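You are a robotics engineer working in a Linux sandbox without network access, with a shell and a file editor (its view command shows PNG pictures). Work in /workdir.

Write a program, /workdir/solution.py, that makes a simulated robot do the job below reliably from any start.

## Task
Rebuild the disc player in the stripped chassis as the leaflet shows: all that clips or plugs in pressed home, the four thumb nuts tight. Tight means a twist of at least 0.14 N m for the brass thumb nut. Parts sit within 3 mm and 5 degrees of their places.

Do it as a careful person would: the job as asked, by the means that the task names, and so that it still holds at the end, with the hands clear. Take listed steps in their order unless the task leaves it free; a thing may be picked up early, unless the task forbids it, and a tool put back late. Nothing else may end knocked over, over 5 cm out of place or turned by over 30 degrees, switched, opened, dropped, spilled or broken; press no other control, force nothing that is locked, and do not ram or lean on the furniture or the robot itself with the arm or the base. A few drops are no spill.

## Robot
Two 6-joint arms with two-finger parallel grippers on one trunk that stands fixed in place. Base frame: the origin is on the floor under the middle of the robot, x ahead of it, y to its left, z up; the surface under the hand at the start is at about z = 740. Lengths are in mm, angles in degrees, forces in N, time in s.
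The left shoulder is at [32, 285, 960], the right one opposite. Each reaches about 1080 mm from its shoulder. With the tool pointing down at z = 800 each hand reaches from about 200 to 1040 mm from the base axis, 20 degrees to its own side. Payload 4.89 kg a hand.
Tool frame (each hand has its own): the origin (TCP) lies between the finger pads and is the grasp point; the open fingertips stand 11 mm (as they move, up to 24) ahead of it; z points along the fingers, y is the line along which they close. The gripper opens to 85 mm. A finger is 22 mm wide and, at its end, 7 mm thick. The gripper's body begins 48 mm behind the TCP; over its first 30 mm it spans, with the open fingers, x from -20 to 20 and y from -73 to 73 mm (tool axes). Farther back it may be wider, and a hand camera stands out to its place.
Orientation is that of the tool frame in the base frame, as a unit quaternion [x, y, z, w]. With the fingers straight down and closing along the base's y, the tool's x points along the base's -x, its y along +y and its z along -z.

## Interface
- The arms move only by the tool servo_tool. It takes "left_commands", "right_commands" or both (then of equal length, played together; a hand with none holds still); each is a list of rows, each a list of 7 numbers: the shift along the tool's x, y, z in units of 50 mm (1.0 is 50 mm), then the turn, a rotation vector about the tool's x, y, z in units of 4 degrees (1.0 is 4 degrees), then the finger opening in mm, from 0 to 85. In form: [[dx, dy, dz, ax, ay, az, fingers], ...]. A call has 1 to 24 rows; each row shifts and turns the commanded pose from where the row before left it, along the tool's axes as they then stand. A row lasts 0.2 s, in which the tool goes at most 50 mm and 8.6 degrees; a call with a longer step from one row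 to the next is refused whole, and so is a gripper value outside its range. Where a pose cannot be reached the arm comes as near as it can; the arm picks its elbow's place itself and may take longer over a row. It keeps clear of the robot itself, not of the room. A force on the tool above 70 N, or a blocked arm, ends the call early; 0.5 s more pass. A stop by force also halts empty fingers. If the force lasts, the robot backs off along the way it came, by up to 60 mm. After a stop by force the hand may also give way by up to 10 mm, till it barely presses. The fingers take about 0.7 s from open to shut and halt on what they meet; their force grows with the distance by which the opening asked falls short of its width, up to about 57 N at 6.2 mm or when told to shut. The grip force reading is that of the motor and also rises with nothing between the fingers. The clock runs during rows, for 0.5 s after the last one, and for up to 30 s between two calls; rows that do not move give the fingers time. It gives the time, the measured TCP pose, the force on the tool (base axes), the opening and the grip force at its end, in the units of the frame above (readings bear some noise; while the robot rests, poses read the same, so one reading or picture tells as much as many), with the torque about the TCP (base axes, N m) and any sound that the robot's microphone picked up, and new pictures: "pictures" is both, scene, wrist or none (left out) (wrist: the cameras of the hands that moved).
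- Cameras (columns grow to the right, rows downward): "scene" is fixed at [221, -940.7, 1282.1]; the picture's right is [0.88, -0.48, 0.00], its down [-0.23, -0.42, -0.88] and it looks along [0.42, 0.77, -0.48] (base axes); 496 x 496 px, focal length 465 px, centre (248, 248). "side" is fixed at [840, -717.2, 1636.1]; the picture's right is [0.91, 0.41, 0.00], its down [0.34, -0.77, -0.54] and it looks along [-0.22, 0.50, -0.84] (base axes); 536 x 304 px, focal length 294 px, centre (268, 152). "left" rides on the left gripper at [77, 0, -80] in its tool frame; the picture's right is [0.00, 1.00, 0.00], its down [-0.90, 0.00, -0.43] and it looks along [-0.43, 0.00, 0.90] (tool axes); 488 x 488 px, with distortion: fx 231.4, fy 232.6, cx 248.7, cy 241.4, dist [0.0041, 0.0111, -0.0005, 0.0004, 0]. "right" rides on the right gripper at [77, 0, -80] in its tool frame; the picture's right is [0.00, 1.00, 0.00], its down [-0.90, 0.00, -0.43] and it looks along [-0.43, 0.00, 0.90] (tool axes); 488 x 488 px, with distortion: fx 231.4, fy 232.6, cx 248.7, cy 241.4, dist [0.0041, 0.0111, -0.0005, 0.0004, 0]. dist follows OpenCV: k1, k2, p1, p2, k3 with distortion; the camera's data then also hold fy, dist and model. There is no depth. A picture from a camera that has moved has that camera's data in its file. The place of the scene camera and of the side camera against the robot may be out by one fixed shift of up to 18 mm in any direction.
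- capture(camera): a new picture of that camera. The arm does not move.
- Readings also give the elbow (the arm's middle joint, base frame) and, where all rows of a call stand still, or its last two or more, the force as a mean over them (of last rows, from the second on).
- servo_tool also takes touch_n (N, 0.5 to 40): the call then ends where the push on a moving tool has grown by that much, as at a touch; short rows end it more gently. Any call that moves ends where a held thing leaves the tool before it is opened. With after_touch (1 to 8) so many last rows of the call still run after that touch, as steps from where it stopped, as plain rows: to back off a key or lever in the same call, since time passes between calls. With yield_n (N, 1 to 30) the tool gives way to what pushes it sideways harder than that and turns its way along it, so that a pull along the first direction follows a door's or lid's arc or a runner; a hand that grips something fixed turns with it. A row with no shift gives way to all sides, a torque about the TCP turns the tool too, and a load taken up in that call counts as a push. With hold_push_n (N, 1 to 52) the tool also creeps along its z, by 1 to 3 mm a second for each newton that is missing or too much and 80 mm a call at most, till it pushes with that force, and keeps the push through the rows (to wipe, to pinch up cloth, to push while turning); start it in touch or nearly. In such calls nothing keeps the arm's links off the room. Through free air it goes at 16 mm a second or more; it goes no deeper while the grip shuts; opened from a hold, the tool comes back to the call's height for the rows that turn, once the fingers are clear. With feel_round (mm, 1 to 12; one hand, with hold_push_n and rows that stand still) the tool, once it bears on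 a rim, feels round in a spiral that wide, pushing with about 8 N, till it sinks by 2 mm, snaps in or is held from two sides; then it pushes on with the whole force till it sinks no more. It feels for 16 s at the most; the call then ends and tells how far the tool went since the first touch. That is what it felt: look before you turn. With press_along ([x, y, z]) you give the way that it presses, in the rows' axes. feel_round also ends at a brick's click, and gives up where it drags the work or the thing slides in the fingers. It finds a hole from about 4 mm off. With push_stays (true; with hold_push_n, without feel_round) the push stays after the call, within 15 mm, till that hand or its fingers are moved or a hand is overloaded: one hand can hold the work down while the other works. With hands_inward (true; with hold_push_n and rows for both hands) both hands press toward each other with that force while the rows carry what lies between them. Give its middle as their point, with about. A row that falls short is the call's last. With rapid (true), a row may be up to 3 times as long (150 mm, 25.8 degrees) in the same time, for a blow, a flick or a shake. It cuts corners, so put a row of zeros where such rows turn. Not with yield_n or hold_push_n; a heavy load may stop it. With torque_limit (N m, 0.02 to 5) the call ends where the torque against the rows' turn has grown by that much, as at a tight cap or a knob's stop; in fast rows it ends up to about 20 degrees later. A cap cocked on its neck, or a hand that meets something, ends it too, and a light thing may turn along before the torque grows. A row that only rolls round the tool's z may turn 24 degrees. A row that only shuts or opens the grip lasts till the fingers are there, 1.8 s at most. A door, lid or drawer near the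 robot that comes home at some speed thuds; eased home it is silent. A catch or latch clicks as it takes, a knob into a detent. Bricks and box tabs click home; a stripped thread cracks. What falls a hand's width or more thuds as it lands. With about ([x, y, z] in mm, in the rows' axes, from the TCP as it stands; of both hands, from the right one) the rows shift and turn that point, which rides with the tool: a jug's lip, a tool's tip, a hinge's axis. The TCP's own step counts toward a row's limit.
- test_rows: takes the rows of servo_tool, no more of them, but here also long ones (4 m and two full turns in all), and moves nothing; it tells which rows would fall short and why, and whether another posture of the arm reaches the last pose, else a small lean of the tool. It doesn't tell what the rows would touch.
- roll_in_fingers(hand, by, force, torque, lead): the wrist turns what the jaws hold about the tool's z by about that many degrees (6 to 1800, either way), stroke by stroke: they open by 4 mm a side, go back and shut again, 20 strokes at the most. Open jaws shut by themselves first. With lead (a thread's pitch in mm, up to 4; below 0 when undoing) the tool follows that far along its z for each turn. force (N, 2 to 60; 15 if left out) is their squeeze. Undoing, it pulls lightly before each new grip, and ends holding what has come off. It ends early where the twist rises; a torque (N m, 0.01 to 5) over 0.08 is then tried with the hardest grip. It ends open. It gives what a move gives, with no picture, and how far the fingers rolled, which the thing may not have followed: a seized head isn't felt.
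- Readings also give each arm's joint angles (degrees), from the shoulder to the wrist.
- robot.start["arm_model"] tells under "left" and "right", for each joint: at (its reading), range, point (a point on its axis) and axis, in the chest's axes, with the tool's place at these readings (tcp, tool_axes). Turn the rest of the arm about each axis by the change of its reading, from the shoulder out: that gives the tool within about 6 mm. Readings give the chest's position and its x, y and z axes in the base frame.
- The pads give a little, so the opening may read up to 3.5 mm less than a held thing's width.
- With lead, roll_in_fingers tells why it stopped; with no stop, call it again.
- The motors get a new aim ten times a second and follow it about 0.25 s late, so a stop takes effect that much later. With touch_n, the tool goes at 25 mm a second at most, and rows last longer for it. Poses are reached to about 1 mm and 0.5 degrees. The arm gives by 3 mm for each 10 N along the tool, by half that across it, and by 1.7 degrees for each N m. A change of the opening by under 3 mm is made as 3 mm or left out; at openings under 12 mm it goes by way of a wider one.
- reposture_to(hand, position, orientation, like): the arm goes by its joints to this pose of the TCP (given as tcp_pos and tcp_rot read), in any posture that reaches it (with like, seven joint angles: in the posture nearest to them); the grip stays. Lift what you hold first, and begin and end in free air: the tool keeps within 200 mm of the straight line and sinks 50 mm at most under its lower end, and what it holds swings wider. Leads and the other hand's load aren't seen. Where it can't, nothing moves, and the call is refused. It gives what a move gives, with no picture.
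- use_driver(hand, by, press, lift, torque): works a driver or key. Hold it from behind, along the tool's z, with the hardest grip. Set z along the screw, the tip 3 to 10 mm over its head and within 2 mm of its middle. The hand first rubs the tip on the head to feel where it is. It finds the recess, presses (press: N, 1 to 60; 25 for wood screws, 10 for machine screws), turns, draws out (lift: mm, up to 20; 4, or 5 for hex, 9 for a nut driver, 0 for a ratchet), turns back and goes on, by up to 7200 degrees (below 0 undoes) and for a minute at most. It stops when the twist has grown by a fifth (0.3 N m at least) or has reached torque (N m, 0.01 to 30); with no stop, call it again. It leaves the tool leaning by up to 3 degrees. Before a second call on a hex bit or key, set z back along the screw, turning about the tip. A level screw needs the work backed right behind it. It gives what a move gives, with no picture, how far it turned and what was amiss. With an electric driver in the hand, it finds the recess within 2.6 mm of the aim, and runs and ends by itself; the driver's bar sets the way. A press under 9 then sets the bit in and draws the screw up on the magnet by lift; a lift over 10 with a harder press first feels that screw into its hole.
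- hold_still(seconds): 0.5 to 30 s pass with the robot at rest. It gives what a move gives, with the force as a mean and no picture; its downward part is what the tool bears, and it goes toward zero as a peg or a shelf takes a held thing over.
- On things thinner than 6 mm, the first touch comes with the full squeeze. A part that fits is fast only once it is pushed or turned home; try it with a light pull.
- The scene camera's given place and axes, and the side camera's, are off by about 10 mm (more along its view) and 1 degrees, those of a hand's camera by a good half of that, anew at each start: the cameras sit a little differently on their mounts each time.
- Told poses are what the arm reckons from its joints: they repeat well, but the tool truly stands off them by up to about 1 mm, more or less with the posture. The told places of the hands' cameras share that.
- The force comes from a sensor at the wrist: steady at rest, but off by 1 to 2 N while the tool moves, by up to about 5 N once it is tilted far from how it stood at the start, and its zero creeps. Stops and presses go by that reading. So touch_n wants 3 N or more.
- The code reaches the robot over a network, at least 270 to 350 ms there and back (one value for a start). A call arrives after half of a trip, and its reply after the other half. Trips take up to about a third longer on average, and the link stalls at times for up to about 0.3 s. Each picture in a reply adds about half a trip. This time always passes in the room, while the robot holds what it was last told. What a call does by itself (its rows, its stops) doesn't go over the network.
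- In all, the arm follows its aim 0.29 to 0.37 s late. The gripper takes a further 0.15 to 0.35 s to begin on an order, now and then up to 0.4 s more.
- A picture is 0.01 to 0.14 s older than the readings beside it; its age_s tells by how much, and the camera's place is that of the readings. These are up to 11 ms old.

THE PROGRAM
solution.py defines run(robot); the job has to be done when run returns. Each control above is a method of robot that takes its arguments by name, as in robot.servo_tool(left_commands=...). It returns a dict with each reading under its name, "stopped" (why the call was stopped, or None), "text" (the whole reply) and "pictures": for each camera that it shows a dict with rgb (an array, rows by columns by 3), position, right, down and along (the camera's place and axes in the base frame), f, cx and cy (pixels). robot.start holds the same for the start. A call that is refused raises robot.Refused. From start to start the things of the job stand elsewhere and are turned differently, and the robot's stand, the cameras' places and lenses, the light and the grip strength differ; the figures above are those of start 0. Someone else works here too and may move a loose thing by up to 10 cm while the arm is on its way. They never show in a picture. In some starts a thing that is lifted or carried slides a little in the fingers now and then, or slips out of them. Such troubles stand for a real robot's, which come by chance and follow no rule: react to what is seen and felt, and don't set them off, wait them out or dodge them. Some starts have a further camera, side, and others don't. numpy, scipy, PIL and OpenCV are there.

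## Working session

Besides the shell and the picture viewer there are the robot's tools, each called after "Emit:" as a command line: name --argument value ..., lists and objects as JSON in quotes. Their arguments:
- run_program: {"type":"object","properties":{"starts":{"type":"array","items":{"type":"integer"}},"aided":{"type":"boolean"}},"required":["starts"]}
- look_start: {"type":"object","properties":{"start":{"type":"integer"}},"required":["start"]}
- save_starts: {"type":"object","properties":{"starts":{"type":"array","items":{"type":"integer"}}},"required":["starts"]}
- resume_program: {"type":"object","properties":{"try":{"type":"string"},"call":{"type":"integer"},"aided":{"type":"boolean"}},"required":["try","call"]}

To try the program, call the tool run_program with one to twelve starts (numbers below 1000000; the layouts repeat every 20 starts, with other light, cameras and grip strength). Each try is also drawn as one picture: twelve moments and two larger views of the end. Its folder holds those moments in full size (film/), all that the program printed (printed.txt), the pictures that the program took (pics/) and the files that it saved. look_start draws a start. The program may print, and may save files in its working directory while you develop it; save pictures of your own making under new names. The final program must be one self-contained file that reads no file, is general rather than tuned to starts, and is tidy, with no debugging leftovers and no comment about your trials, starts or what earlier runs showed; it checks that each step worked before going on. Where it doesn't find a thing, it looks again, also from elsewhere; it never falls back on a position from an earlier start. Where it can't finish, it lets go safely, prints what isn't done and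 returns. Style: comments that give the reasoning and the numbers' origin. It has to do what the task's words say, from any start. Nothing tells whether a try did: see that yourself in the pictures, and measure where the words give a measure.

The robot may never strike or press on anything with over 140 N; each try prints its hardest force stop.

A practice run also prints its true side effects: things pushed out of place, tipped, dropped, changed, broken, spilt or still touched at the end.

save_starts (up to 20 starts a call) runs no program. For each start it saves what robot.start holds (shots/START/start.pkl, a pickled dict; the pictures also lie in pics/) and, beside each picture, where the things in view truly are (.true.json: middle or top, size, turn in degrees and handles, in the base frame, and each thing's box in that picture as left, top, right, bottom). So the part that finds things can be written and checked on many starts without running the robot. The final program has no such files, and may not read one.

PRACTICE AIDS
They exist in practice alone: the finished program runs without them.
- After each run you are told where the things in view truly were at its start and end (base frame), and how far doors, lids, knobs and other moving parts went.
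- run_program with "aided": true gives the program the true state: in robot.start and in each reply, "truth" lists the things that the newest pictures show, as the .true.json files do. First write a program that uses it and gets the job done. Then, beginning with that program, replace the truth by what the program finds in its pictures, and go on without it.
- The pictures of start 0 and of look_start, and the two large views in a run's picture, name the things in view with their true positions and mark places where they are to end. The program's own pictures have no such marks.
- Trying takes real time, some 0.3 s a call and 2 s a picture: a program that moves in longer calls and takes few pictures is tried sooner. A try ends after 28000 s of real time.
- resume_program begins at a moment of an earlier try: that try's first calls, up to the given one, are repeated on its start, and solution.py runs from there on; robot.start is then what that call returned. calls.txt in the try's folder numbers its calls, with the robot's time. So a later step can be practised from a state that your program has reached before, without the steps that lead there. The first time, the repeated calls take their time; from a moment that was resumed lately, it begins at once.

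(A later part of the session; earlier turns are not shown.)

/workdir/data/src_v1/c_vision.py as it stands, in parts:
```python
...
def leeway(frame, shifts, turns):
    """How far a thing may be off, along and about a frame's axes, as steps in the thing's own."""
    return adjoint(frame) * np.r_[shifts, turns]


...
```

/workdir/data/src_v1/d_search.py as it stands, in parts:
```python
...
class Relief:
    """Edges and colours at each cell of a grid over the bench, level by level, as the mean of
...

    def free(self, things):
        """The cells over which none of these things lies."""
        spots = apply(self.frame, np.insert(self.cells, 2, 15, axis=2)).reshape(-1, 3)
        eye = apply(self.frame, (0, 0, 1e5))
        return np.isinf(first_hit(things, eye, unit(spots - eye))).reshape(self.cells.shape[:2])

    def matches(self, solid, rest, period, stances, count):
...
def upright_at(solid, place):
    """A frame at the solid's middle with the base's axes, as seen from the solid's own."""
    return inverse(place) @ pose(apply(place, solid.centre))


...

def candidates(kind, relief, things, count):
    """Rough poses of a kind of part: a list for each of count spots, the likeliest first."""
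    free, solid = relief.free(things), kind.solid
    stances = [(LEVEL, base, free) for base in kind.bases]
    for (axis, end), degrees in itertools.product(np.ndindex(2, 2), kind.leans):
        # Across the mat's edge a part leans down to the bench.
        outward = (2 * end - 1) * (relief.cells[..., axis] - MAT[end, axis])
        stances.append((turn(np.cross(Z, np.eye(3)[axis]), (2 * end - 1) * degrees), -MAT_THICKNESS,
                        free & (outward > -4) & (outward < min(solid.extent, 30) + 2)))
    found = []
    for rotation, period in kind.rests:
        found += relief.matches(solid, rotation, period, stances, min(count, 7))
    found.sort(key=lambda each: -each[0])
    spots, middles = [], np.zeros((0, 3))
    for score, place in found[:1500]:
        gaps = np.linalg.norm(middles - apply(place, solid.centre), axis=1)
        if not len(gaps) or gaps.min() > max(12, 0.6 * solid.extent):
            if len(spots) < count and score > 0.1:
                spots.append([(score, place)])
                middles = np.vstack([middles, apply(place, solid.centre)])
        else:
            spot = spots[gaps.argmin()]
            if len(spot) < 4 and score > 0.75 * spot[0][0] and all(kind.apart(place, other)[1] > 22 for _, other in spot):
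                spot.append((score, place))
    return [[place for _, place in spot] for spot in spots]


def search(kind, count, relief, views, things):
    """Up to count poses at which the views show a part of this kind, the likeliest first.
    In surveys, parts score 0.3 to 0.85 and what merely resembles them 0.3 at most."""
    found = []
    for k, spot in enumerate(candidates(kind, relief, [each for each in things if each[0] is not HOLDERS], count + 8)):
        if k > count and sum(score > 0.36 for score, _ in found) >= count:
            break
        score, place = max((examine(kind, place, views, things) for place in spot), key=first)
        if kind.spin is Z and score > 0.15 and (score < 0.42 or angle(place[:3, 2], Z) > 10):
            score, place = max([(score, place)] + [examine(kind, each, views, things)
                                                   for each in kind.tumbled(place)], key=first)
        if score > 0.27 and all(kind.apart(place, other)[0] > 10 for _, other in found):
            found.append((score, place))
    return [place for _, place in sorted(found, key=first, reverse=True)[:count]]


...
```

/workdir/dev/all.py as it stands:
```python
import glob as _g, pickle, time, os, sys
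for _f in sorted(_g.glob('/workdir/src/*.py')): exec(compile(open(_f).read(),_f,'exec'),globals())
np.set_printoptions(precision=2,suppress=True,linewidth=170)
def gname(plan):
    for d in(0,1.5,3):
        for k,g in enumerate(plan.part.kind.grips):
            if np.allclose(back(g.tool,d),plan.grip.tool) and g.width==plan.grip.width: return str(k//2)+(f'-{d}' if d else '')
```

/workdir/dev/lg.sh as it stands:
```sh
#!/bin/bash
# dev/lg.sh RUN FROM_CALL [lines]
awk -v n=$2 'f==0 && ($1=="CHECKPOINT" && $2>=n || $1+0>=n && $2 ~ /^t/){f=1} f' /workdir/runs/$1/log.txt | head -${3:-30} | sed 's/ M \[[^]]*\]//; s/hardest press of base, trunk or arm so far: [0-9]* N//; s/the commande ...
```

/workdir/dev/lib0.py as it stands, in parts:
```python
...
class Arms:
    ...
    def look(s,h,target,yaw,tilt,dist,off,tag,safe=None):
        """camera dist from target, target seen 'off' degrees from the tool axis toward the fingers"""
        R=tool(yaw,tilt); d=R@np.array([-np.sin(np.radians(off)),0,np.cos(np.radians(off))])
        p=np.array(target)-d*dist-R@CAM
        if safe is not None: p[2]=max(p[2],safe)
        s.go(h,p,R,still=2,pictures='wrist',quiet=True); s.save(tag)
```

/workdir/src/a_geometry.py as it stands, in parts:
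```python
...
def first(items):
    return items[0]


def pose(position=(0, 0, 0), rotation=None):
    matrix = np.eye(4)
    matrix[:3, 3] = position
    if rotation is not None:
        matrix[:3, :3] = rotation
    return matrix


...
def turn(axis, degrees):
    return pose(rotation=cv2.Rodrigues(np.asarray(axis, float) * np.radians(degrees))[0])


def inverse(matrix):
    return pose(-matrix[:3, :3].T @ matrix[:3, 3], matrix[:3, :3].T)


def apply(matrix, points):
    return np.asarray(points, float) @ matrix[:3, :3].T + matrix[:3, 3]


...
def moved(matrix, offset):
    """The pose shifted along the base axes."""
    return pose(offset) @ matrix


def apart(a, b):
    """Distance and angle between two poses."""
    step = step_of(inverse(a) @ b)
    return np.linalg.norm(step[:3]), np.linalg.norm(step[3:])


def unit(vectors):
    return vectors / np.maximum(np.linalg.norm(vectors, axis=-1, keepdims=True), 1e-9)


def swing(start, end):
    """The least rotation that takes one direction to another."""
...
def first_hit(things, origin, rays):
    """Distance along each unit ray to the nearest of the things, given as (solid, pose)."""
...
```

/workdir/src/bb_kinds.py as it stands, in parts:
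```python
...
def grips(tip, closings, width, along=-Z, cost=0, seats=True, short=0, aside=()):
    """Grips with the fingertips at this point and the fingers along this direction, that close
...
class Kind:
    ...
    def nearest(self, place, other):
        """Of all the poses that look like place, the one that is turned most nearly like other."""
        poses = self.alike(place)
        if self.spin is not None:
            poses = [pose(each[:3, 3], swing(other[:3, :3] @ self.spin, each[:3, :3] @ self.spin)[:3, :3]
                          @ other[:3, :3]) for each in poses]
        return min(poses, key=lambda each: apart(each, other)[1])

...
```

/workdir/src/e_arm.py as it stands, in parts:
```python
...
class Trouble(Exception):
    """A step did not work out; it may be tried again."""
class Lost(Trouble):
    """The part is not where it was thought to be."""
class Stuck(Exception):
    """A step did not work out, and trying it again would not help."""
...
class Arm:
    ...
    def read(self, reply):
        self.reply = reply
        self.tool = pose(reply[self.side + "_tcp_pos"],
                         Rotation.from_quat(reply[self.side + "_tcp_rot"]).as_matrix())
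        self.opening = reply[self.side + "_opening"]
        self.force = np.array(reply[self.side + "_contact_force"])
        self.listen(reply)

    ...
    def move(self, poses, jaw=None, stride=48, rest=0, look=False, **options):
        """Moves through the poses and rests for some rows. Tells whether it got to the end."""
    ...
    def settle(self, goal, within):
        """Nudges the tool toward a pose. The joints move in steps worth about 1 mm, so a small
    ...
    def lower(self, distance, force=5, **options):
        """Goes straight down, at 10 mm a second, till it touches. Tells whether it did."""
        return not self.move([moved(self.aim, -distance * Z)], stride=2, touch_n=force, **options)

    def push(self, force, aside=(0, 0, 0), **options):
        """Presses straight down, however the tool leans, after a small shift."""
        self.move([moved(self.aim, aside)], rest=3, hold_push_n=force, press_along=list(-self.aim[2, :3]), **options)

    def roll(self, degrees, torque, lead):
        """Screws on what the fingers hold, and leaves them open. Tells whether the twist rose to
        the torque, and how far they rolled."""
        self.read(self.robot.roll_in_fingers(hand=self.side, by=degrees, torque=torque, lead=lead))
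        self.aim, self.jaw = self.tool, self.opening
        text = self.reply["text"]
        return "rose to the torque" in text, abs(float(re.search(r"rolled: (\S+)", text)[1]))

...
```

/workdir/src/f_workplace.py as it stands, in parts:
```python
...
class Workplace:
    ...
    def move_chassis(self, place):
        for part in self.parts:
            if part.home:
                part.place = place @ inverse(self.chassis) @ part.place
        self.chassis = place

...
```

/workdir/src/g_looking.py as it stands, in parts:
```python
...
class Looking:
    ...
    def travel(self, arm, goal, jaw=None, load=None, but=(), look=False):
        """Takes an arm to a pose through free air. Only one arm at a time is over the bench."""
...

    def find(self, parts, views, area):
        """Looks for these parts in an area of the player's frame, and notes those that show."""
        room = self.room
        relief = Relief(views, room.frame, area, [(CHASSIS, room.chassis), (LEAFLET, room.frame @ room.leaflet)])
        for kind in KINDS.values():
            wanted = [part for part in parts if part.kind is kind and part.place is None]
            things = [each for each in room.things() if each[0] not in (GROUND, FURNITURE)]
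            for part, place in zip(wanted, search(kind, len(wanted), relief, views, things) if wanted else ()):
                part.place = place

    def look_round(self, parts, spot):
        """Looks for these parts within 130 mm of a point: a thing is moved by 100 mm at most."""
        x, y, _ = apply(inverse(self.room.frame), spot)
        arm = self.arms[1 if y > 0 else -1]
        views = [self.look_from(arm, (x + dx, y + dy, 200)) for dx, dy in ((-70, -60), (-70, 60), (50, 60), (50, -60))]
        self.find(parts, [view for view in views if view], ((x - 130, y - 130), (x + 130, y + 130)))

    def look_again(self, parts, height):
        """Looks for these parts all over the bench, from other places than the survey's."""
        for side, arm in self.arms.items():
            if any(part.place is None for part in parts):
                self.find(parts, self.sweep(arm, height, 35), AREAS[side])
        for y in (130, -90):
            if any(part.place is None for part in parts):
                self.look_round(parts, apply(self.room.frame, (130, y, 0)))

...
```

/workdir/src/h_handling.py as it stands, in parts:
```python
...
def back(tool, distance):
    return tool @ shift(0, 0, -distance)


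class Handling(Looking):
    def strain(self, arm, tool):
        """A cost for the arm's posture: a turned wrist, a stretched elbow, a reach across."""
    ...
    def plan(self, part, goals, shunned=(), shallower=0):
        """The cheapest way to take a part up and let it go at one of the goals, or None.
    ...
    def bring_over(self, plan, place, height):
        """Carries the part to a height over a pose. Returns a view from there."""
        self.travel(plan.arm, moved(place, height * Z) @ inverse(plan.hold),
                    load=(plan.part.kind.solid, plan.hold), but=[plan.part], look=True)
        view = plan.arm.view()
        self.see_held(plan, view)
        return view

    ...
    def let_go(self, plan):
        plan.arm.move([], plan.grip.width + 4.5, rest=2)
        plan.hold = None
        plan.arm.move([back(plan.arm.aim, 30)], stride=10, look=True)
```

```bash
cd /workdir && cat dev/t_held.py | head -30; grep -B4 "seated" runs/021_start47/log.txt | grep -E "fit#|seated" | tail -22
```

```text
exec(open('/workdir/dev/all.py').read())
import re,glob
from collections import defaultdict
def r1(x,n=1): return str(np.round(np.asarray(x,float),n).tolist()).replace(' ','')
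def loadfit(run,n):
    name,place,p,freedom,things,vs=pickle.load(open(f'{run}/fit{n}.pkl','rb'));views=[]
    for d in vs:
        v=View.__new__(View);vars(v).update(d);e=Eye(None);vars(e).update(d['eye']);v.eye=e;v.rgb=cv2.imdecode(d['rgb'],1);v.smooth=cv2.GaussianBlur(v.rgb.astype(np.uint16)*256,(0,0),0.6);views.append(v)
    return globals()[name],place,p,[(globals()[a],b) for a,b in things if a],views
if __name__=='__main__':
  D=defaultdict(list)
  for f in sorted(glob.glob('/workdir/runs/021_start4*/log.txt')):
    L=open(f).read().split('\n')
    for i,l in enumerate(L):
        if 'touch_n\': 25' in l:
            a=[re.search(r'fit#(\d+) (\w+) 1 v d (\S+) (\S+) w (\S+)',x) for x in L[i+1:i+4]];a=[x for x in a if x][:2]
            if len(a)==2 and a[0][2]==a[1][2]:
                solid,place,_,_,(v,)=loadfit(f[:-8],a[0][1]);out=f[-10:-8]
                pinch=inverse(place)@v.tool@shift(0,0,fingertip(v.opening)-5)
                up=leeway(upright_at(solid,place),(0,0,1),(0,0,0))[:,2:3]
                for k,(fr,reach) in enumerate([(leeway(pinch,(.15,.15,.15),(.1,.3,.5)),6),(np.c_[leeway(pinch,(.15,.15,.15),(.1,3,.5)),3*up],24)]):
                    if k: 
                        u,s,_=np.linalg.svd(fr);fr=u*s
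                    p,w=fit(solid,place,[v],fr,(),reach)
                    out+=f" {r1(apply(p,solid.centre)-apply(place,solid.centre))}{step_of(inverse(v.tool)@p@inverse(place)@v.tool)[4]:.0f} {w:.2f}"
                D[a[0][2]].append(out)
  for k,v in D.items(): print(k,' | '.join(v[:16]).replace('-0.0','0').replace('0.0','0'))
    fit#8 DECODER 1 v d [0.12,-0.22,0.02] [-0.1,0.2,0.0] w 0.37
   seated 0.0 truth-belief [3.1,0.0,0.9]
    fit#16 MAINS 1 v d [-0.21,0.02,0.36] [-0.0,0.0,-0.1] w 0.48
   seated 0.4 truth-belief [0.2,0.1,0.9]
    fit#24 SWITCH 1 v d [-1.62,2.31,1.33] [-0.6,-0.6,-0.1] w 0.25
   seated 1.3 truth-belief [-4.9,3.1,0.2]
    fit#35 FUSE 1 v d [-0.33,-0.72,1.27] [-0.5,-0.0,0.0] w 0.59
    fit#36 FUSE 1 v d [-0.33,0.13,-0.16] [0.1,0.0,-0.5] w 0.57
    fit#37 FUSE 1 v d [-0.36,0.97,-1.61] [0.8,0.0,-0.6] w 0.54
   seated 1.3 truth-belief [0.5,1.7,5.8]
    fit#38 FUSE 1 v d [1.26,-0.02,0.18] [0.0,-0.0,-0.1] w 0.50
    fit#39 FUSE 1 v d [-0.22,0.6,-0.55] [-0.1,-0.0,0.1] w 0.48
    fit#40 FUSE 1 v d [-1.09,-0.79,-2.07] [0.0,0.0,0.1] w 0.48
   seated 0.2 truth-belief [0.5,0.7,0.8]
    fit#59 TUNER 1 v d [0.17,-1.83,0.11] [3.6,-1.0,0.4] w 0.35
    fit#60 TUNER 1 v d [-0.83,-1.19,0.8] [2.5,-0.5,0.2] w 0.34
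   seated 0.1 truth-belief [1.0,-4.5,4.4]
```

```bash
cd /workdir && for r in 0 1 2 3 4 5 6 7; do grep -B1 "   seated" runs/021_start4$r/log.txt | grep -A1 SWITCH | tr '\n' ' '; echo; done; W=230 dev/lg.sh 021_start47 62 32
```

```text
    fit#25 SWITCH 1 v d [0.67,0.26,1.27] [-0.0,-2.3,-0.3] w 0.34    seated 1.3 truth-belief [-0.1,-0.0,0.3] 
    fit#25 SWITCH 1 v d [-0.7,0.22,1.02] [-0.0,-2.5,-0.1] w 0.49    seated 1.0 truth-belief [0.1,0.7,0.1] 
    fit#26 SWITCH 1 v d [0.31,0.38,0.17] [-0.7,-0.4,-0.7] w 0.29    seated 0.2 truth-belief [0.2,0.0,0.5] 
    fit#35 SWITCH 1 v d [-0.73,0.11,0.81] [-0.6,-2.4,0.2] w 0.57    seated 0.8 truth-belief [0.2,-0.9,0.6] 
    fit#31 SWITCH 1 v d [-0.22,0.31,1.23] [0.2,-0.2,0.1] w 0.26    seated 1.2 truth-belief [-0.2,0.2,0.7] 
    fit#24 SWITCH 1 v d [-0.69,0.01,0.82] [-0.2,-2.9,-0.2] w 0.56    seated 0.8 truth-belief [-0.2,-0.2,0.3] 
    fit#24 SWITCH 1 v d [-0.65,0.12,0.51] [-0.9,-0.7,-0.2] w 0.38    seated 0.5 truth-belief [-0.4,1.1,0.4] 
    fit#24 SWITCH 1 v d [-1.62,2.31,1.33] [-0.6,-0.6,-0.1] w 0.25    seated 1.3 truth-belief [-4.9,3.1,0.2] 
  62 t193 l 4r j0 {'hold_push_n': 28} @ [13.0,137.7,59.4] F [-4.2,3.1,25.7] o 27.9 50.5 
  63 t195 l 4r j0 {'hold_push_n': 34} @ [12.4,138.0,58.2] F [-8.5,5.7,32.7] o 27.9 50.9 heard: snap
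  64 t198 l 2r j32  @ [12.4,138.0,58.3] F [0.0,0.6,0.4] o 31.9 0.1 
    fit#16 MAINS 1 v d [-0.21,0.02,0.36] [-0.0,0.0,-0.1] w 0.48
   seated 0.4 truth-belief [0.2,0.1,0.9]
CHECKPOINT 65 step 2 switch real 335 cpu 50
PLAN switch 2.5 left open 35.6 grip 0 -> seat from [217.0,417.2,11.7] z[0.3,-0.0,0.9]
  66 t206 l 24r j85  @ [103.5,229.1,103.3] F [0.1,0.8,-0.4] o 85.2 0.2 
    fit#17 SWITCH 2 v d [0.48,0.19,-0.04] [-0.1,-0.5,-0.2] w 0.48
    fit#18 SWITCH 2 v d [0.0,-0.0,0.0] [0.0,-0.0,-0.0] w 0.48
    fit#19 SWITCH 2 v d [-0.86,0.75,-3.47] [-10.8,-1.2,-1.9] w 0.15
    fit#20 SWITCH 2 v d [-0.39,-0.43,-0.32] [-1.4,0.3,1.3] w 0.16
   seen True [217.4,417.4,11.7] z[0.3,-0.0,0.9] truth-belief [0.5,0.6,0.1]
  70 t220 l 3r j36  @ [241.1,413.3,49.9] F [0.2,-0.4,-1.5] o 35.6 0.0 
  71 t222 l 5r j36 {'touch_n': 6} @ [232.9,414.0,26.1] F [0.5,-0.3,-0.7] o 35.6 0.0 
  72 t225 l 3r j0  @ [233.0,414.0,26.3] F [0.7,-0.2,-0.7] o 23.9 51.0 
  73 t226 l 4r j0 {'touch_n': 25} @ [233.2,414.0,45.9] F [-0.3,-0.1,-1.7] o 23.9 50.9 
    fit#21 SWITCH 1 v d [-0.06,0.33,0.5] [-0.0,-2.0,0.1] w 0.52
    fit#22 SWITCH 1 v d [-0.42,0.35,0.97] [-0.0,-2.6,0.1] w 0.53
    fit#23 CHASSIS 1 v d [0.36,-0.1,0.15] [0.0,-0.0,-0.0] w 0.56
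  76 t240 l 3r j0 {'touch_n': 6} @ [83.7,137.3,94.0] F [-0.3,0.4,0.0] o 23.9 51.2 
     off seat hover [0.0,-0.4,32.0] [0.0,0.2,0.0]
  77 t243 l 19r j0 {'touch_n': 5} @ [83.3,137.3,78.7] F [-1.3,0.7,-0.2] o 23.9 50.9 r10 TOUCH
  78 t263 l 4r j0 {'hold_push_n': 10, 'feel_round': 3} @ [77.5,140.5,62.8] F [0.0,0.4,3.6] o 23.9 50.5 the left tool went since the first touch: [-5.4, 3.0, -0.5]
     off seat sunk True [-6.2,2.8,0.8] [0.2,-1.0,0.7]
  79 t264 l 4r j0 {'hold_push_n': 10} @ [77.6,140.5,62.8] F [-1.6,1.9,9.2] o 23.9 50.2 
  80 t267 l 2r j28  @ [77.6,140.4,62.7] F [0.2,0.6,0.7] o 28.8 0.2 
    fit#24 SWITCH 1 v d [-1.62,2.31,1.33] [-0.6,-0.6,-0.1] w 0.25
   seated 1.3 truth-belief [-4.9,3.1,0.2]
CHECKPOINT 81 step 3 fuse real 439 cpu 51
PLAN fuse 2.2 left open 18.2 grip 2 -> mat from [217.7,252.2,-3.3] z[-0.0,-0.0,1.0]
  82 t274 l 19r j85  @ [246.0,321.3,76.9] F [-0.4,0.8,0.4] o 85.2 0.0 
```

```bash
cd /workdir && for r in 0 1 3 6; do n=$(grep "CHECKPOINT.*step 3 " runs/021_start4$r/log.txt | awk '{print $2}'); echo "== 4$r"; dev/lg.sh 021_start4$r $n 400 | awk '/step 4/{exit} /off seat hover/{f=1} f' | grep -v "fit#" | head -24 | cut -c1-150; done
```

```text
== 40
     off seat hover [0.1,-0.3,8.8] [0.1,-0.2,0.2]
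  108 t302 l 3r j0 {'touch_n': 5} @ [-31.3,137.7,61.0] F [-1.2,0.6,3.6] o 6.0 47.7 
     off seat sunk True [-0.1,-0.2,6.3] [0.2,-0.2,0.2]
  109 t304 l 2r j10  @ [-31.3,137.7,61.1] F [-0.3,0.3,-0.1] o 9.9 0.0 
   seated 4.1 truth-belief [-0.7,0.2,5.1]
  111 t309 l 13r j0  @ [-31.0,135.5,80.4] F [-0.2,0.6,0.2] o 0.0 39.4 
  112 t311 l 3r j0 {'touch_n': 5} @ [-30.6,135.9,68.3] F [0.0,0.1,0.4] o 0.0 39.7 
  114 t314 l 7r j0 {'touch_n': 5} @ [-30.4,137.3,63.9] F [-0.2,0.3,0.1] o 0.0 39.2 r6 TOUCH
  115 t316 l 4r j0 {'hold_push_n': 8} @ [-30.5,137.3,63.4] F [-0.1,0.0,8.5] o 0.0 38.6 
  116 t317 l 4r j0 {'hold_push_n': 12} @ [-30.5,137.1,63.1] F [-3.1,1.9,11.6] o 0.0 39.1 
  117 t319 l 4r j0 {'hold_push_n': 16} @ [-30.5,137.5,61.8] F [-3.4,5.2,15.3] o 0.0 39.2 
  118 t321 l 4r j0 {'hold_push_n': 20} @ [-30.4,137.5,61.5] F [-4.1,5.0,19.2] o 0.0 38.8 
  119 t323 l 4r j0 {'hold_push_n': 24} @ [-30.4,137.5,61.5] F [-5.6,6.5,26.7] o 0.0 38.5 
  120 t325 l 4r j0 {'hold_push_n': 28} @ [-30.4,137.5,61.4] F [-3.8,5.3,27.8] o 0.0 38.6 
  121 t326 l 4r j0 {'hold_push_n': 32} @ [-30.4,137.5,61.4] F [-4.6,6.2,33.4] o 0.0 39.0 
  122 t328 l 4r j0 {'hold_push_n': 36} @ [-30.3,137.4,61.4] F [-4.4,5.8,33.7] o 0.0 38.9 
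  123 t330 l 4r j0 {'hold_push_n': 40} @ [-30.3,137.0,60.0] F [-0.7,0.3,3.2] o 0.0 38.9 heard: snap | r4 the force on the tool passed its limit at 70 
  125 t333 l 2r j50  @ [-30.1,136.9,89.4] F [-0.5,0.2,-0.6] o 49.9 0.0 
   seated -0.1 truth-belief [-0.7,-0.8,0.1]
== 41
     off seat hover [0.0,0.3,8.7] [0.4,-0.2,0.0]
  108 t287 l 3r j0 {'touch_n': 5} @ [-30.8,129.7,62.0] F [-0.1,-0.6,0.4] o 6.1 50.6 r3 TOUCH
     off seat sunk True [0.0,0.3,5.6] [0.4,0.0,0.0]
  109 t289 l 2r j10  @ [-30.2,128.8,61.8] F [-0.8,-0.3,0.1] o 10.1 0.1 
   seated 1.6 truth-belief [-0.0,1.2,4.6]
  111 t295 l 13r j0  @ [-31.0,137.4,82.8] F [-0.7,-0.5,-0.1] o 0.0 41.5 
  112 t296 l 3r j0 {'touch_n': 5} @ [-31.2,137.5,71.2] F [-0.6,-0.5,0.4] o 0.0 41.5 
  113 t299 l 7r j0 {'touch_n': 5} @ [-31.1,137.2,64.3] F [-0.4,-0.7,0.7] o 0.0 41.2 r7 TOUCH
  114 t300 l 4r j0 {'hold_push_n': 8} @ [-31.0,137.1,63.8] F [-2.0,0.3,7.2] o 0.0 41.9 
  115 t302 l 4r j0 {'hold_push_n': 12} @ [-30.6,136.5,62.2] F [-2.3,0.1,9.6] o 0.0 41.9 
  116 t304 l 4r j0 {'hold_push_n': 16} @ [-30.5,136.4,62.0] F [-4.2,1.8,16.1] o 0.0 41.5 
  117 t306 l 4r j0 {'hold_push_n': 20} @ [-30.5,136.4,61.9] F [-5.4,2.4,20.9] o 0.0 41.7 
  118 t308 l 4r j0 {'hold_push_n': 24} @ [-30.3,136.8,60.6] F [-4.7,0.8,24.8] o 0.0 41.6 heard: snap
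  120 t311 l 2r j50  @ [-30.8,136.8,80.3] F [-0.7,-0.7,-0.3] o 50.4 0.0 
   seated 3.7 truth-belief [-0.0,0.2,0.6]
  121 t313 l 2r j0  @ [-31.3,137.6,82.0] F [-0.9,-0.5,-0.8] o 0.0 41.9 
  122 t314 l 3r j0 {'touch_n': 5} @ [-31.3,137.7,70.5] F [-1.0,-0.6,0.0] o 0.0 41.8 
  123 t317 l 7r j0 {'touch_n': 5} @ [-31.3,138.0,60.9] F [-0.7,-0.8,0.5] o 0.0 42.0 r7 TOUCH
  124 t319 l 4r j0 {'hold_push_n': 8} @ [-31.3,137.9,60.7] F [-2.9,0.6,9.0] o 0.0 41.4 
  125 t320 l 4r j0 {'hold_push_n': 12} @ [-31.2,137.9,60.7] F [-3.7,1.2,11.8] o 0.0 41.5 
  126 t322 l 4r j0 {'hold_push_n': 16} @ [-31.2,137.9,60.6] F [-4.5,1.8,16.6] o 0.0 42.1 
  127 t324 l 4r j0 {'hold_push_n': 20} @ [-31.1,137.9,60.6] F [-5.5,2.2,19.0] o 0.0 42.0 
  128 t326 l 4r j0 {'hold_push_n': 24} @ [-31.1,137.9,60.5] F [-6.5,2.7,23.7] o 0.0 41.6 
  129 t328 l 4r j0 {'hold_push_n': 28} @ [-31.0,137.8,60.4] F [-7.7,3.5,28.3] o 0.0 41.9 
== 43
     off seat hover [-0.2,0.1,8.6] [-0.2,0.1,0.2]
  125 t334 l 3r j0 {'touch_n': 5} @ [-31.3,138.7,61.2] F [-0.7,-0.7,3.4] o 6.0 43.3 
     off seat sunk True [-0.5,-0.2,5.8] [-0.2,0.1,0.2]
  126 t336 l 2r j10  @ [-31.3,138.6,60.8] F [0.9,-0.2,2.4] o 10.0 0.1 
   seated 6.2 truth-belief [-0.3,-1.3,6.3]
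  128 t342 l 13r j0  @ [-31.0,137.8,81.6] F [0.2,-0.1,0.7] o 0.0 35.0 
  129 t343 l 3r j0 {'touch_n': 5} @ [-30.6,137.9,69.9] F [0.2,-0.2,0.1] o 0.0 35.9 
  130 t345 l 7r j0 {'touch_n': 5} @ [-30.7,138.0,64.4] F [0.0,-0.4,2.0] o 0.0 36.0 r5 TOUCH
  131 t347 l 4r j0 {'hold_push_n': 8} @ [-30.7,137.9,64.2] F [-0.5,2.8,8.3] o 0.0 33.7 
  132 t349 l 4r j0 {'hold_push_n': 12} @ [-30.3,138.1,63.7] F [-1.2,3.0,10.7] o 0.0 33.7 
  133 t350 l 4r j0 {'hold_push_n': 16} @ [-30.3,138.1,63.2] F [-2.9,3.9,17.3] o 0.0 34.0 
  134 t352 l 4r j0 {'hold_push_n': 20} @ [-30.3,138.1,63.0] F [-3.5,4.2,19.6] o 0.0 34.3 
  135 t354 l 4r j0 {'hold_push_n': 24} @ [-30.4,138.1,62.1] F [-4.6,5.3,23.7] o 0.0 34.0 
  136 t356 l 4r j0 {'hold_push_n': 28} @ [-30.3,138.1,62.0] F [-6.1,5.7,28.3] o 0.0 34.0 
  137 t358 l 4r j0 {'hold_push_n': 32} @ [-30.3,138.1,61.9] F [-6.9,5.9,31.0] o 0.0 33.3 
  138 t359 l 4r j0 {'hold_push_n': 36} @ [-30.3,138.1,61.8] F [-8.2,6.8,37.8] o 0.0 33.8 
  139 t361 l 4r j0 {'hold_push_n': 40} @ [-30.2,138.1,61.8] F [-9.2,7.4,39.8] o 0.0 33.9 
  140 t363 l 4r j0 {'hold_push_n': 44} @ [-30.1,138.0,61.7] F [-10.2,7.5,44.6] o 0.0 33.6 
  141 t365 l 4r j0 {'hold_push_n': 48} @ [-30.2,138.1,61.7] F [-9.2,7.4,48.6] o 0.0 34.1 
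  142 t366 l 4r j0 {'hold_push_n': 52} @ [-30.1,138.0,61.7] F [-9.6,7.4,51.0] o 0.0 34.2 
  144 t370 l 2r j50  @ [-30.7,137.2,69.6] F [-0.1,-0.4,0.9] o 50.0 0.1 
   seated 0.7 truth-belief [0.7,-1.3,3.3]
  145 t372 l 2r j0  @ [-30.7,138.5,81.9] F [0.3,-0.5,-0.7] o 0.0 35.5 
  146 t374 l 3r j0 {'touch_n': 5} @ [-30.5,138.4,70.0] F [0.9,-0.1,0.9] o 0.0 35.8 
== 46
     off seat hover [0.2,-0.2,8.6] [-0.3,0.2,-0.1]
  140 t371 l 3r j0 {'touch_n': 5} @ [-31.6,137.5,61.2] F [0.0,-0.2,2.3] o 5.9 46.4 
     off seat sunk True [0.5,-0.1,5.6] [-0.3,0.0,-0.1]
  141 t373 l 2r j10  @ [-31.8,137.7,60.3] F [0.0,0.0,0.3] o 10.1 0.7 
   seated 3.3 truth-belief [0.1,2.1,4.9]
  143 t379 l 14r j0  @ [-31.5,137.2,81.9] F [-0.2,-0.1,0.1] o 0.0 38.0 
  144 t380 l 3r j0 {'touch_n': 5} @ [-31.5,137.0,70.3] F [0.0,-0.2,0.6] o 0.0 37.0 
  145 t382 l 7r j0 {'touch_n': 5} @ [-31.5,136.9,64.1] F [0.0,-0.5,0.7] o 0.0 37.9 r6 TOUCH
  146 t384 l 4r j0 {'hold_push_n': 8} @ [-31.4,137.0,63.6] F [0.2,-0.9,6.3] o 0.0 37.3 
  147 t386 l 4r j0 {'hold_push_n': 12} @ [-31.5,136.7,62.9] F [-0.7,-0.6,10.1] o 0.0 37.4 
  148 t388 l 4r j0 {'hold_push_n': 16} @ [-31.3,136.3,61.8] F [-2.5,-0.6,15.3] o 0.0 36.8 
  149 t390 l 4r j0 {'hold_push_n': 20} @ [-31.2,136.4,61.7] F [-4.6,-1.3,19.5] o 0.0 37.2 
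  150 t392 l 4r j0 {'hold_push_n': 24} @ [-31.2,136.4,61.6] F [-5.6,-0.8,24.4] o 0.0 36.6 
  151 t393 l 4r j0 {'hold_push_n': 28} @ [-31.1,136.4,61.6] F [-6.4,-0.4,27.0] o 0.0 36.7 
  152 t395 l 4r j0 {'hold_push_n': 32} @ [-31.1,136.4,61.5] F [-8.1,0.3,33.8] o 0.0 37.4 
  153 t397 l 4r j0 {'hold_push_n': 36} @ [-31.0,136.3,61.4] F [-8.5,0.3,35.9] o 0.0 37.1 
  154 t399 l 4r j0 {'hold_push_n': 40} @ [-30.9,136.3,61.4] F [-9.3,0.9,38.6] o 0.0 37.1 
  155 t401 l 4r j0 {'hold_push_n': 44} @ [-30.8,136.3,61.3] F [-10.2,1.3,43.0] o 0.0 36.7 
  156 t402 l 4r j0 {'hold_push_n': 48} @ [-30.8,136.2,61.3] F [-11.4,1.8,47.5] o 0.0 37.2 
  157 t404 l 4r j0 {'hold_push_n': 52} @ [-30.8,136.2,61.2] F [-10.4,0.8,51.5] o 0.0 37.1 
  159 t407 l 2r j50  @ [-31.2,137.5,67.8] F [-0.1,0.1,-0.5] o 50.4 0.0 
   seated 0.9 truth-belief [1.1,1.1,1.9]
  160 t409 l 2r j0  @ [-32.6,136.8,82.0] F [0.1,-0.3,-0.5] o 0.0 37.8 
  161 t411 l 3r j0 {'touch_n': 5} @ [-32.6,136.8,70.8] F [0.2,-0.1,0.0] o 0.0 37.2 
```

```bash
cd /workdir && cat > src/i_fitting.py <<'E'
# ---------------------------------------------------------------------------------------------
# Putting parts in
# ---------------------------------------------------------------------------------------------

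TIGHT = 0.2  # N m: the task's 0.14 and a margin for the wrist sensor's noise
PITCH = 0.8  # the studs are M5


class Fitting(Handling):
    def carrier(self, step):
        return next((part for part in self.room.parts if part.kind.name == step.carrier), None)

    def seat(self, step):
        carrier = self.carrier(step)
        return (carrier.place if carrier else self.room.chassis) @ pose(step.seat)

    def see_seat(self, step, view, others):
        """Corrects the poses of the chassis and of the part's carrier by a view from over the seat."""
        room, carrier = self.room, self.carrier(step)
        things = [each for each in others if each[0] not in (GROUND, CHASSIS)]
        for shifts, turns, reach in (((1, 1, 0.3), 0.2, 8), ((5, 5, 0.3), 1, 24)):
            place, worth = fit(CHASSIS, room.chassis, [view], leeway(LEVEL, shifts, (0.02, 0.02, turns)), things, reach)
            if worth > 0.3:
                break
        else:
            raise Trouble("the chassis is not where it was")
        room.move_chassis(place)
        if carrier:
            carrier.place, _ = fit(carrier.kind.solid, carrier.place, [view], leeway(LEVEL, (0.5, 0.5, 0.3), (0.02, 0.02, 0.15)),
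                                   [each for each in others[1:] if each[0] is not carrier.kind.solid], 6)

    def line_up(self, step, plan):
        """Brings a held part just over its seat or holder. Returns the tool's pose with the part in it."""
        arm, kind, goal = plan.arm, plan.part.kind, plan.goal
        view = self.bring_over(plan, goal.place, kind.entry + 14)
        if goal.kind == "seat":
            turned = inverse(self.seat(step)) @ goal.place
            self.see_seat(step, view, self.room.things(but=[plan.part]) + [(kind.solid, view.tool @ plan.hold)])
            goal.place = self.seat(step) @ turned
        seated = kind.nearest(goal.place, arm.tool @ plan.hold) @ inverse(plan.hold)
        over = moved(seated, Z * (kind.entry + 2.5))
        arm.move([over], stride=5, touch_n=6)
        arm.settle(over, (0.4, 0.4, 1.5))
        return seated

    def sink(self, arm, seated, rest, end):
        """Lowers a held part toward end over its seat. Where it sticks it gets a light push, and
        then feels round for the way in. Tells whether it got down to about rest over its seat."""
        mark, idle = np.inf, 0
        for action in itertools.islice(itertools.cycle("lpf"), 15):
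            if action == "l":
                arm.lower(arm.tool[2, 3] - seated[2, 3] - end)
            elif action == "p":
                arm.push(10)
            else:
                arm.push(10, feel_round=3)
            height = arm.tool[2, 3] - seated[2, 3]
            mark, idle = (height, 0) if height < mark - 2 else (mark, idle + 1)
            if height < rest + 2 or idle > 5:
                break
        return height < rest + 2

    def insert(self, step, plan):
        """Takes the held part down to its clips, its thread or its seat. Returns the tool's pose
        with the part right home."""
        arm, short = plan.arm, plan.grip.short
        rest = max(short, plan.part.kind.catch * (plan.goal.kind == "seat"))
        for _ in range(3):
            seated = self.line_up(step, plan)
            if self.sink(arm, seated, rest, short - 2 if short else -4):
                # Feeling round may have dragged the loose chassis along.
                drag = (arm.tool - seated)[:3, 3] * (1, 1, 0)
                if plan.goal.kind == "seat" and np.linalg.norm(drag) > 2.5:
                    self.room.move_chassis(moved(self.room.chassis, drag))
                    return moved(seated, drag)
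                return seated
            arm.move([moved(arm.aim, Z * (seated[2, 3] + plan.part.kind.entry + 14 - arm.tool[2, 3]))], stride=8)
        raise Trouble("it does not go in")

    def press(self, arm, forces, lowest):
        """Raises the push step by step until a clip snaps: the jolt that follows is about twice
        the push. Gives up where the tool sinks below lowest, as when the fingers slide."""
        snaps = arm.snaps
        for force in forces:
            # Under load the arm bends sideways, by 1 mm for each 7 N: the push is kept straight.
            arm.push(force, aside=arm.force * (1, 1, 0) / 7)
            if arm.snaps > snaps or arm.tool[2, 3] < lowest or arm.reply["stopped"]:
                break

    def press_top(self, arm, part, forces):
        """Presses on a part with the tips of the shut fingers, then draws back to look."""
        things = self.room.things(but=[part])
        tools = [part.place @ grip.tool for grip in grips(*part.kind.top, 0)]
        tool = min(tools, key=lambda each: self.strain(arm, each) + apart(each, arm.aim)[1] / 90 - gap(each, 0, things, 2))
        over = moved(tool, Z * (part.kind.catch + 7))
        self.travel(arm, moved(over, 12 * Z), 0)
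        arm.move([over], stride=5, touch_n=5)
        arm.settle(over, (0.8, 0.8, 2))
        arm.lower(part.kind.catch + 10)
        self.press(arm, forces, tool[2, 3] - 2)
        arm.move([moved(arm.aim, 10 * Z)])
        arm.move([moved(arm.aim, 20 * Z)], 50, rest=1, look=True)

    def see_seated(self, step, plan, up):
        """How far over its seat the newest view shows a part, which may be as much as up."""
        part, solid, view = plan.part, plan.part.kind.solid, plan.arm.view()
        with contextlib.suppress(Trouble):
            turned = inverse(self.seat(step)) @ part.place
            self.see_seat(step, view, self.room.things())
            part.place = self.seat(step) @ turned
        freedom = leeway(upright_at(solid, part.place), (0.5, 0.5, 1.5), [min(2, 60 / solid.extent)] * 3)
        others = self.room.things(but=[part])[1:]
        place, worth = max((fit(solid, moved(part.place, height * Z), [view], freedom, others, 8)
                            for height in np.arange(0, up + 1, 3.0)), key=lambda each: each[1])
        if worth < 0.18:  # a black part against the dark notch still gets 0.25
            raise Lost("it does not show at its seat")
        return (apply(place, solid.centre) - apply(part.place, solid.centre))[2]

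    def screw_on(self, plan, seated):
        """Runs a nut down its stud, some six turns. It is tight when a further try at the full
        twist hardly turns it."""
        arm = plan.arm
        arm.roll(450, TIGHT, PITCH)
        plan.hold = None
        for _ in range(7):
            # Once the thread has taken, the fingers stay at one height and let the nut sink between
            # them. They creep as they roll, so they are set back each time.
            level = pose(seated[:3, 3] + plan.grip.short * Z, (swing(arm.tool[:3, 2], -Z) @ arm.tool)[:3, :3])
            if arm.opening < plan.grip.width:
                arm.move([], plan.grip.width + 9, rest=2)
            arm.move([level], stride=2, touch_n=5)
            arm.settle(level, (0.8, 0.8, 0.7))
            tight, degrees = arm.roll(900, TIGHT, PITCH / 100)  # only with a lead does it tell why it stopped
            if tight and degrees < 15:
                break
        arm.move([back(arm.aim, 30)], stride=10, look=True)
        return tight

    def put_in(self, step, plan):
        """Seats the held part, and presses or screws it home. What clips in is home when it has
        been heard to snap; the rest when it shows at the height of its seat."""
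        arm, part, kind, short, snaps = plan.arm, plan.part, plan.part.kind, plan.grip.short, plan.arm.snaps
        seated = self.insert(step, plan)
        part.place = seated @ plan.hold
        if kind.solid is NUT:
            tight = self.screw_on(plan, seated)
            part.home = self.see_seated(step, plan, kind.catch) < 2.5 and tight
            if not part.home:
                raise Stuck("it did not come tight on its seat")
            return
        if not short and arm.snaps == snaps:
            # Over about 40 N the fingers slide; what merely drops in gets one light push.
            self.press(arm, range(10, 35, 6) if kind.catch else [10], seated[2, 3] - 1.5)
        self.let_go(plan)
        for presses_left in range(5 if kind.top else 0, -1, -1):
            height = 0 if arm.snaps > snaps else self.see_seated(step, plan, max(kind.catch, short))
            part.home = arm.snaps > snaps if kind.catch else height < 2.5
            if part.home:
                return
            if presses_left:
                self.press_top(arm, part, range(8 if short else 28, 53, 4) if kind.catch else [10, 20])
        part.place = moved(part.place, height * Z)
        raise Trouble("it did not go home")
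E
python - <<'E'
import re
def sub(f,a,b):
    s=open(f).read();assert s.count(a)==1,(f,a,s.count(a));open(f,'w').write(s.replace(a,b))
# inside search
sub('src/d_search.py','''    def free(self, things):
        """The cells over which none of these things lies."""
        spots = apply(self.frame, np.insert(self.cells, 2, 15, axis=2)).reshape(-1, 3)
        eye = apply(self.frame, (0, 0, 1e5))
        return np.isinf(first_hit(things, eye, unit(spots - eye))).reshape(self.cells.shape[:2])
''','''    def heights(self, things):
        """For each cell, the height of the topmost of these things; -inf where none lies."""
        spots = apply(self.frame, np.insert(self.cells, 2, 0, axis=2)).reshape(-1, 3)
        eye = apply(self.frame, (0, 0, 1e6))
        return 1e6 - first_hit(things, eye, unit(spots - eye)).reshape(self.cells.shape[:2])
''')
sub('src/d_search.py','''def candidates(kind, relief, things, count):
    """Rough poses of a kind of part: a list for each of count spots, the likeliest first."""
    free, solid = relief.free(things), kind.solid
    stances = [(LEVEL, base, free) for base in kind.bases]
    for (axis, end), degrees in itertools.product(np.ndindex(2, 2), kind.leans):
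        # Across the mat's edge a part leans down to the bench.
        outward = (2 * end - 1) * (relief.cells[..., axis] - MAT[end, axis])
        stances.append((turn(np.cross(Z, np.eye(3)[axis]), (2 * end - 1) * degrees), -MAT_THICKNESS,
                        free & (outward > -4) & (outward < min(solid.extent, 30) + 2)))
    found = []
''','''def on_the_bench(kind, relief, heights):
    """The stances of a part outside the chassis. Across the mat's edge it leans down to the bench."""
    stances = [(LEVEL, base, np.isinf(heights)) for base in kind.bases]
    for (axis, end), degrees in itertools.product(np.ndindex(2, 2), kind.leans):
        outward = (2 * end - 1) * (relief.cells[..., axis] - MAT[end, axis])
        stances.append((turn(np.cross(Z, np.eye(3)[axis]), (2 * end - 1) * degrees), -MAT_THICKNESS,
                        np.isinf(heights) & (outward > -4) & (outward < min(kind.solid.extent, 30) + 2)))
    return stances


def in_the_chassis(kind, relief, heights):
    """The stances of a part that has dropped into the chassis."""
    return [(LEVEL, deck, np.abs(heights - deck) < 4) for deck in DECKS]


def candidates(kind, relief, stances, count):
    """Rough poses of a kind of part: a list for each of count spots, the likeliest first."""
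    solid, found = kind.solid, []
''')
sub('src/d_search.py','''def search(kind, count, relief, views, things):
    """Up to count poses at which the views show a part of this kind, the likeliest first.
    In surveys, parts score 0.3 to 0.85 and what merely resembles them 0.3 at most."""
    found = []
    for k, spot in enumerate(candidates(kind, relief, [each for each in things if each[0] is not HOLDERS], count + 8)):
''','''def search(kind, count, relief, lying, views, things):
    """The poses at which the views show a part of this kind that is not one of the things, as
    (score, pose). Parts score 0.3 to 0.85 and what merely resembles them 0.3 at most."""
    stances = lying(kind, relief, relief.heights([each for each in things if each[0] is not HOLDERS]))
    found, known = [], [place for solid, place in things if solid is kind.solid]
    for k, spot in enumerate(candidates(kind, relief, stances, count + 8)):
''')
sub('src/d_search.py','''        if score > 0.27 and all(kind.apart(place, other)[0] > 10 for _, other in found):
            found.append((score, place))
    return [place for _, place in sorted(found, key=first, reverse=True)[:count]]
''','''        if score > 0.27 and all(kind.apart(place, other)[0] > 10 for other in known):
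            found.append((score, place))
            known.append(place)
    return found
''')
sub('src/g_looking.py','''    def find(self, parts, views, area):
        """Looks for these parts in an area of the player's frame, and notes those that show."""
        room = self.room
        relief = Relief(views, room.frame, area, [(CHASSIS, room.chassis), (LEAFLET, room.frame @ room.leaflet)])
        for kind in KINDS.values():
            wanted = [part for part in parts if part.kind is kind and part.place is None]
            things = [each for each in room.things() if each[0] not in (GROUND, FURNITURE)]
            for part, place in zip(wanted, search(kind, len(wanted), relief, views, things) if wanted else ()):
                part.place = place
''','''    def find(self, parts, views, area, inside=False):
        """Looks for these parts in an area of the player's frame, and notes those that show.
        For the bench the chassis is blanked out of the pictures, so its inside is searched apart."""
        room, hiders = self.room, [(LEAFLET, self.room.frame @ self.room.leaflet)]
        ways = [(Relief(views, room.frame, area, hiders + [(CHASSIS, room.chassis)]), on_the_bench)]
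        if inside:
            ways.append((Relief(views, room.frame, area, hiders), in_the_chassis))
        for kind in KINDS.values():
            wanted = [part for part in parts if part.kind is kind and part.place is None]
            things = [each for each in room.things() if each[0] not in (GROUND, FURNITURE)]
            found = [each for way in ways if wanted for each in search(kind, len(wanted), *way, views, things)]
            for part, (_, place) in zip(wanted, sorted(found, key=first, reverse=True)):
                part.place = place
''')
sub('src/g_looking.py','''((x - 130, y - 130), (x + 130, y + 130)))''','''((x - 130, y - 130), (x + 130, y + 130)), True)''')
sub('src/g_looking.py','''        for y in (130, -90):
            if any(part.place is None for part in parts):
                self.look_round(parts, apply(self.room.frame, (130, y, 0)))''','''        for x, y in ((130, 130), (130, -90), (0, 90), (0, -90), (-190, 0)):
            if any(part.place is None for part in parts):
                self.look_round(parts, apply(self.room.frame, (x, y, 0)))''')
E
grep -n "search(\|candidates(\|\.free(things" dev/*.py | head; sed -n 1,5p src/j_job.py
```

```text
dev/sm.py:11:        elif l.startswith('PLAN'): m=re.search(r'(\w)\w+ open \S+ grip (\S+) -> (\w)',l);out[-1].append(''.join(m.groups()) if m else 'NONE')
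dev/sm.py:16:        elif re.search(r'force on the tool (was|rose|went|above)|blocked|cracks|thud',l): out[-1].append('<'+(re.search(r'thud|crack|blocked',l) or ['force'])[0]+'>')
dev/t_det.py:13:            c=sorted((examine(K,p,vs,things) for spot in candidates(K,R,[t for t in things if t[0] is not HOLDERS],cnt) for p in spot),key=lambda e:-e[0]);got=[];rest=[]
dev/t_dim2.py:10:            a=max([re.search(r'fit#(\d+) (\w+) \d v d (\S+) (\S+) w (\S+)',x) for x in L[j+1:i:2]],key=lambda a:a[5])
dev/t_f36.py:5:for spot in candidates(K,R,fix,1):
dev/t_flat.py:10:            a=max([re.search(r'fit#(\d+) (\w+) \d v d (\S+) (\S+) w (\S+)',x) for x in L[j+1:i:2]],key=lambda a:a[5])
dev/t_held.py:16:            a=[re.search(r'fit#(\d+) (\w+) 1 v d (\S+) (\S+) w (\S+)',x) for x in L[i+1:i+4]];a=[x for x in a if x][:2]
# ---------------------------------------------------------------------------------------------
# The job
# ---------------------------------------------------------------------------------------------

class Job(Fitting):
```

```bash
cd /workdir && grep -h -A2 "left the tool" runs/021_start4*/log.txt | sed 's/ M \[[^]]*\]//; s/hardest press of base, trunk or arm so far: [0-9]* N//' | cut -c1-330
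```

```text
  315 t812 r 24r j0  @ [-29.8,-301.2,118.4] F [-1.0,-0.3,0.6] o 0.0 37.9  | r7 the held thing left the tool; the commanded pose is now the measured one
thumb nut: it slipped out of the fingers
  316 t814 r 3r j85  @ [-42.2,-356.4,105.8] F [-0.5,-0.1,-0.2] o 85.3 0.2 
--
  288 t756 r 4r j0 {'touch_n': 25} @ [29.8,-433.9,52.9] F [-0.7,0.3,-0.2] o 0.0 45.2 r4 the held thing left the tool; the commanded pose is now the measured one
thumb nut: it slipped out of the fingers
  289 t758 r 6r j0 {'touch_n': 20} @ [30.2,-434.1,83.0] F [-0.2,0.8,-0.1] o 0.0 44.8 
--
  126 t338 l 9r j0 {'touch_n': 4} @ [113.7,255.7,39.9] F [0.0,0.1,0.3] o 0.0 35.4 r1 the held thing left the tool; the commanded pose is now the measured one
fuse: it slipped out of the fingers
  127 t341 l 6r j0 {'touch_n': 20} @ [113.5,255.6,69.4] F [0.0,-0.1,-0.3] o 0.0 35.7 
```

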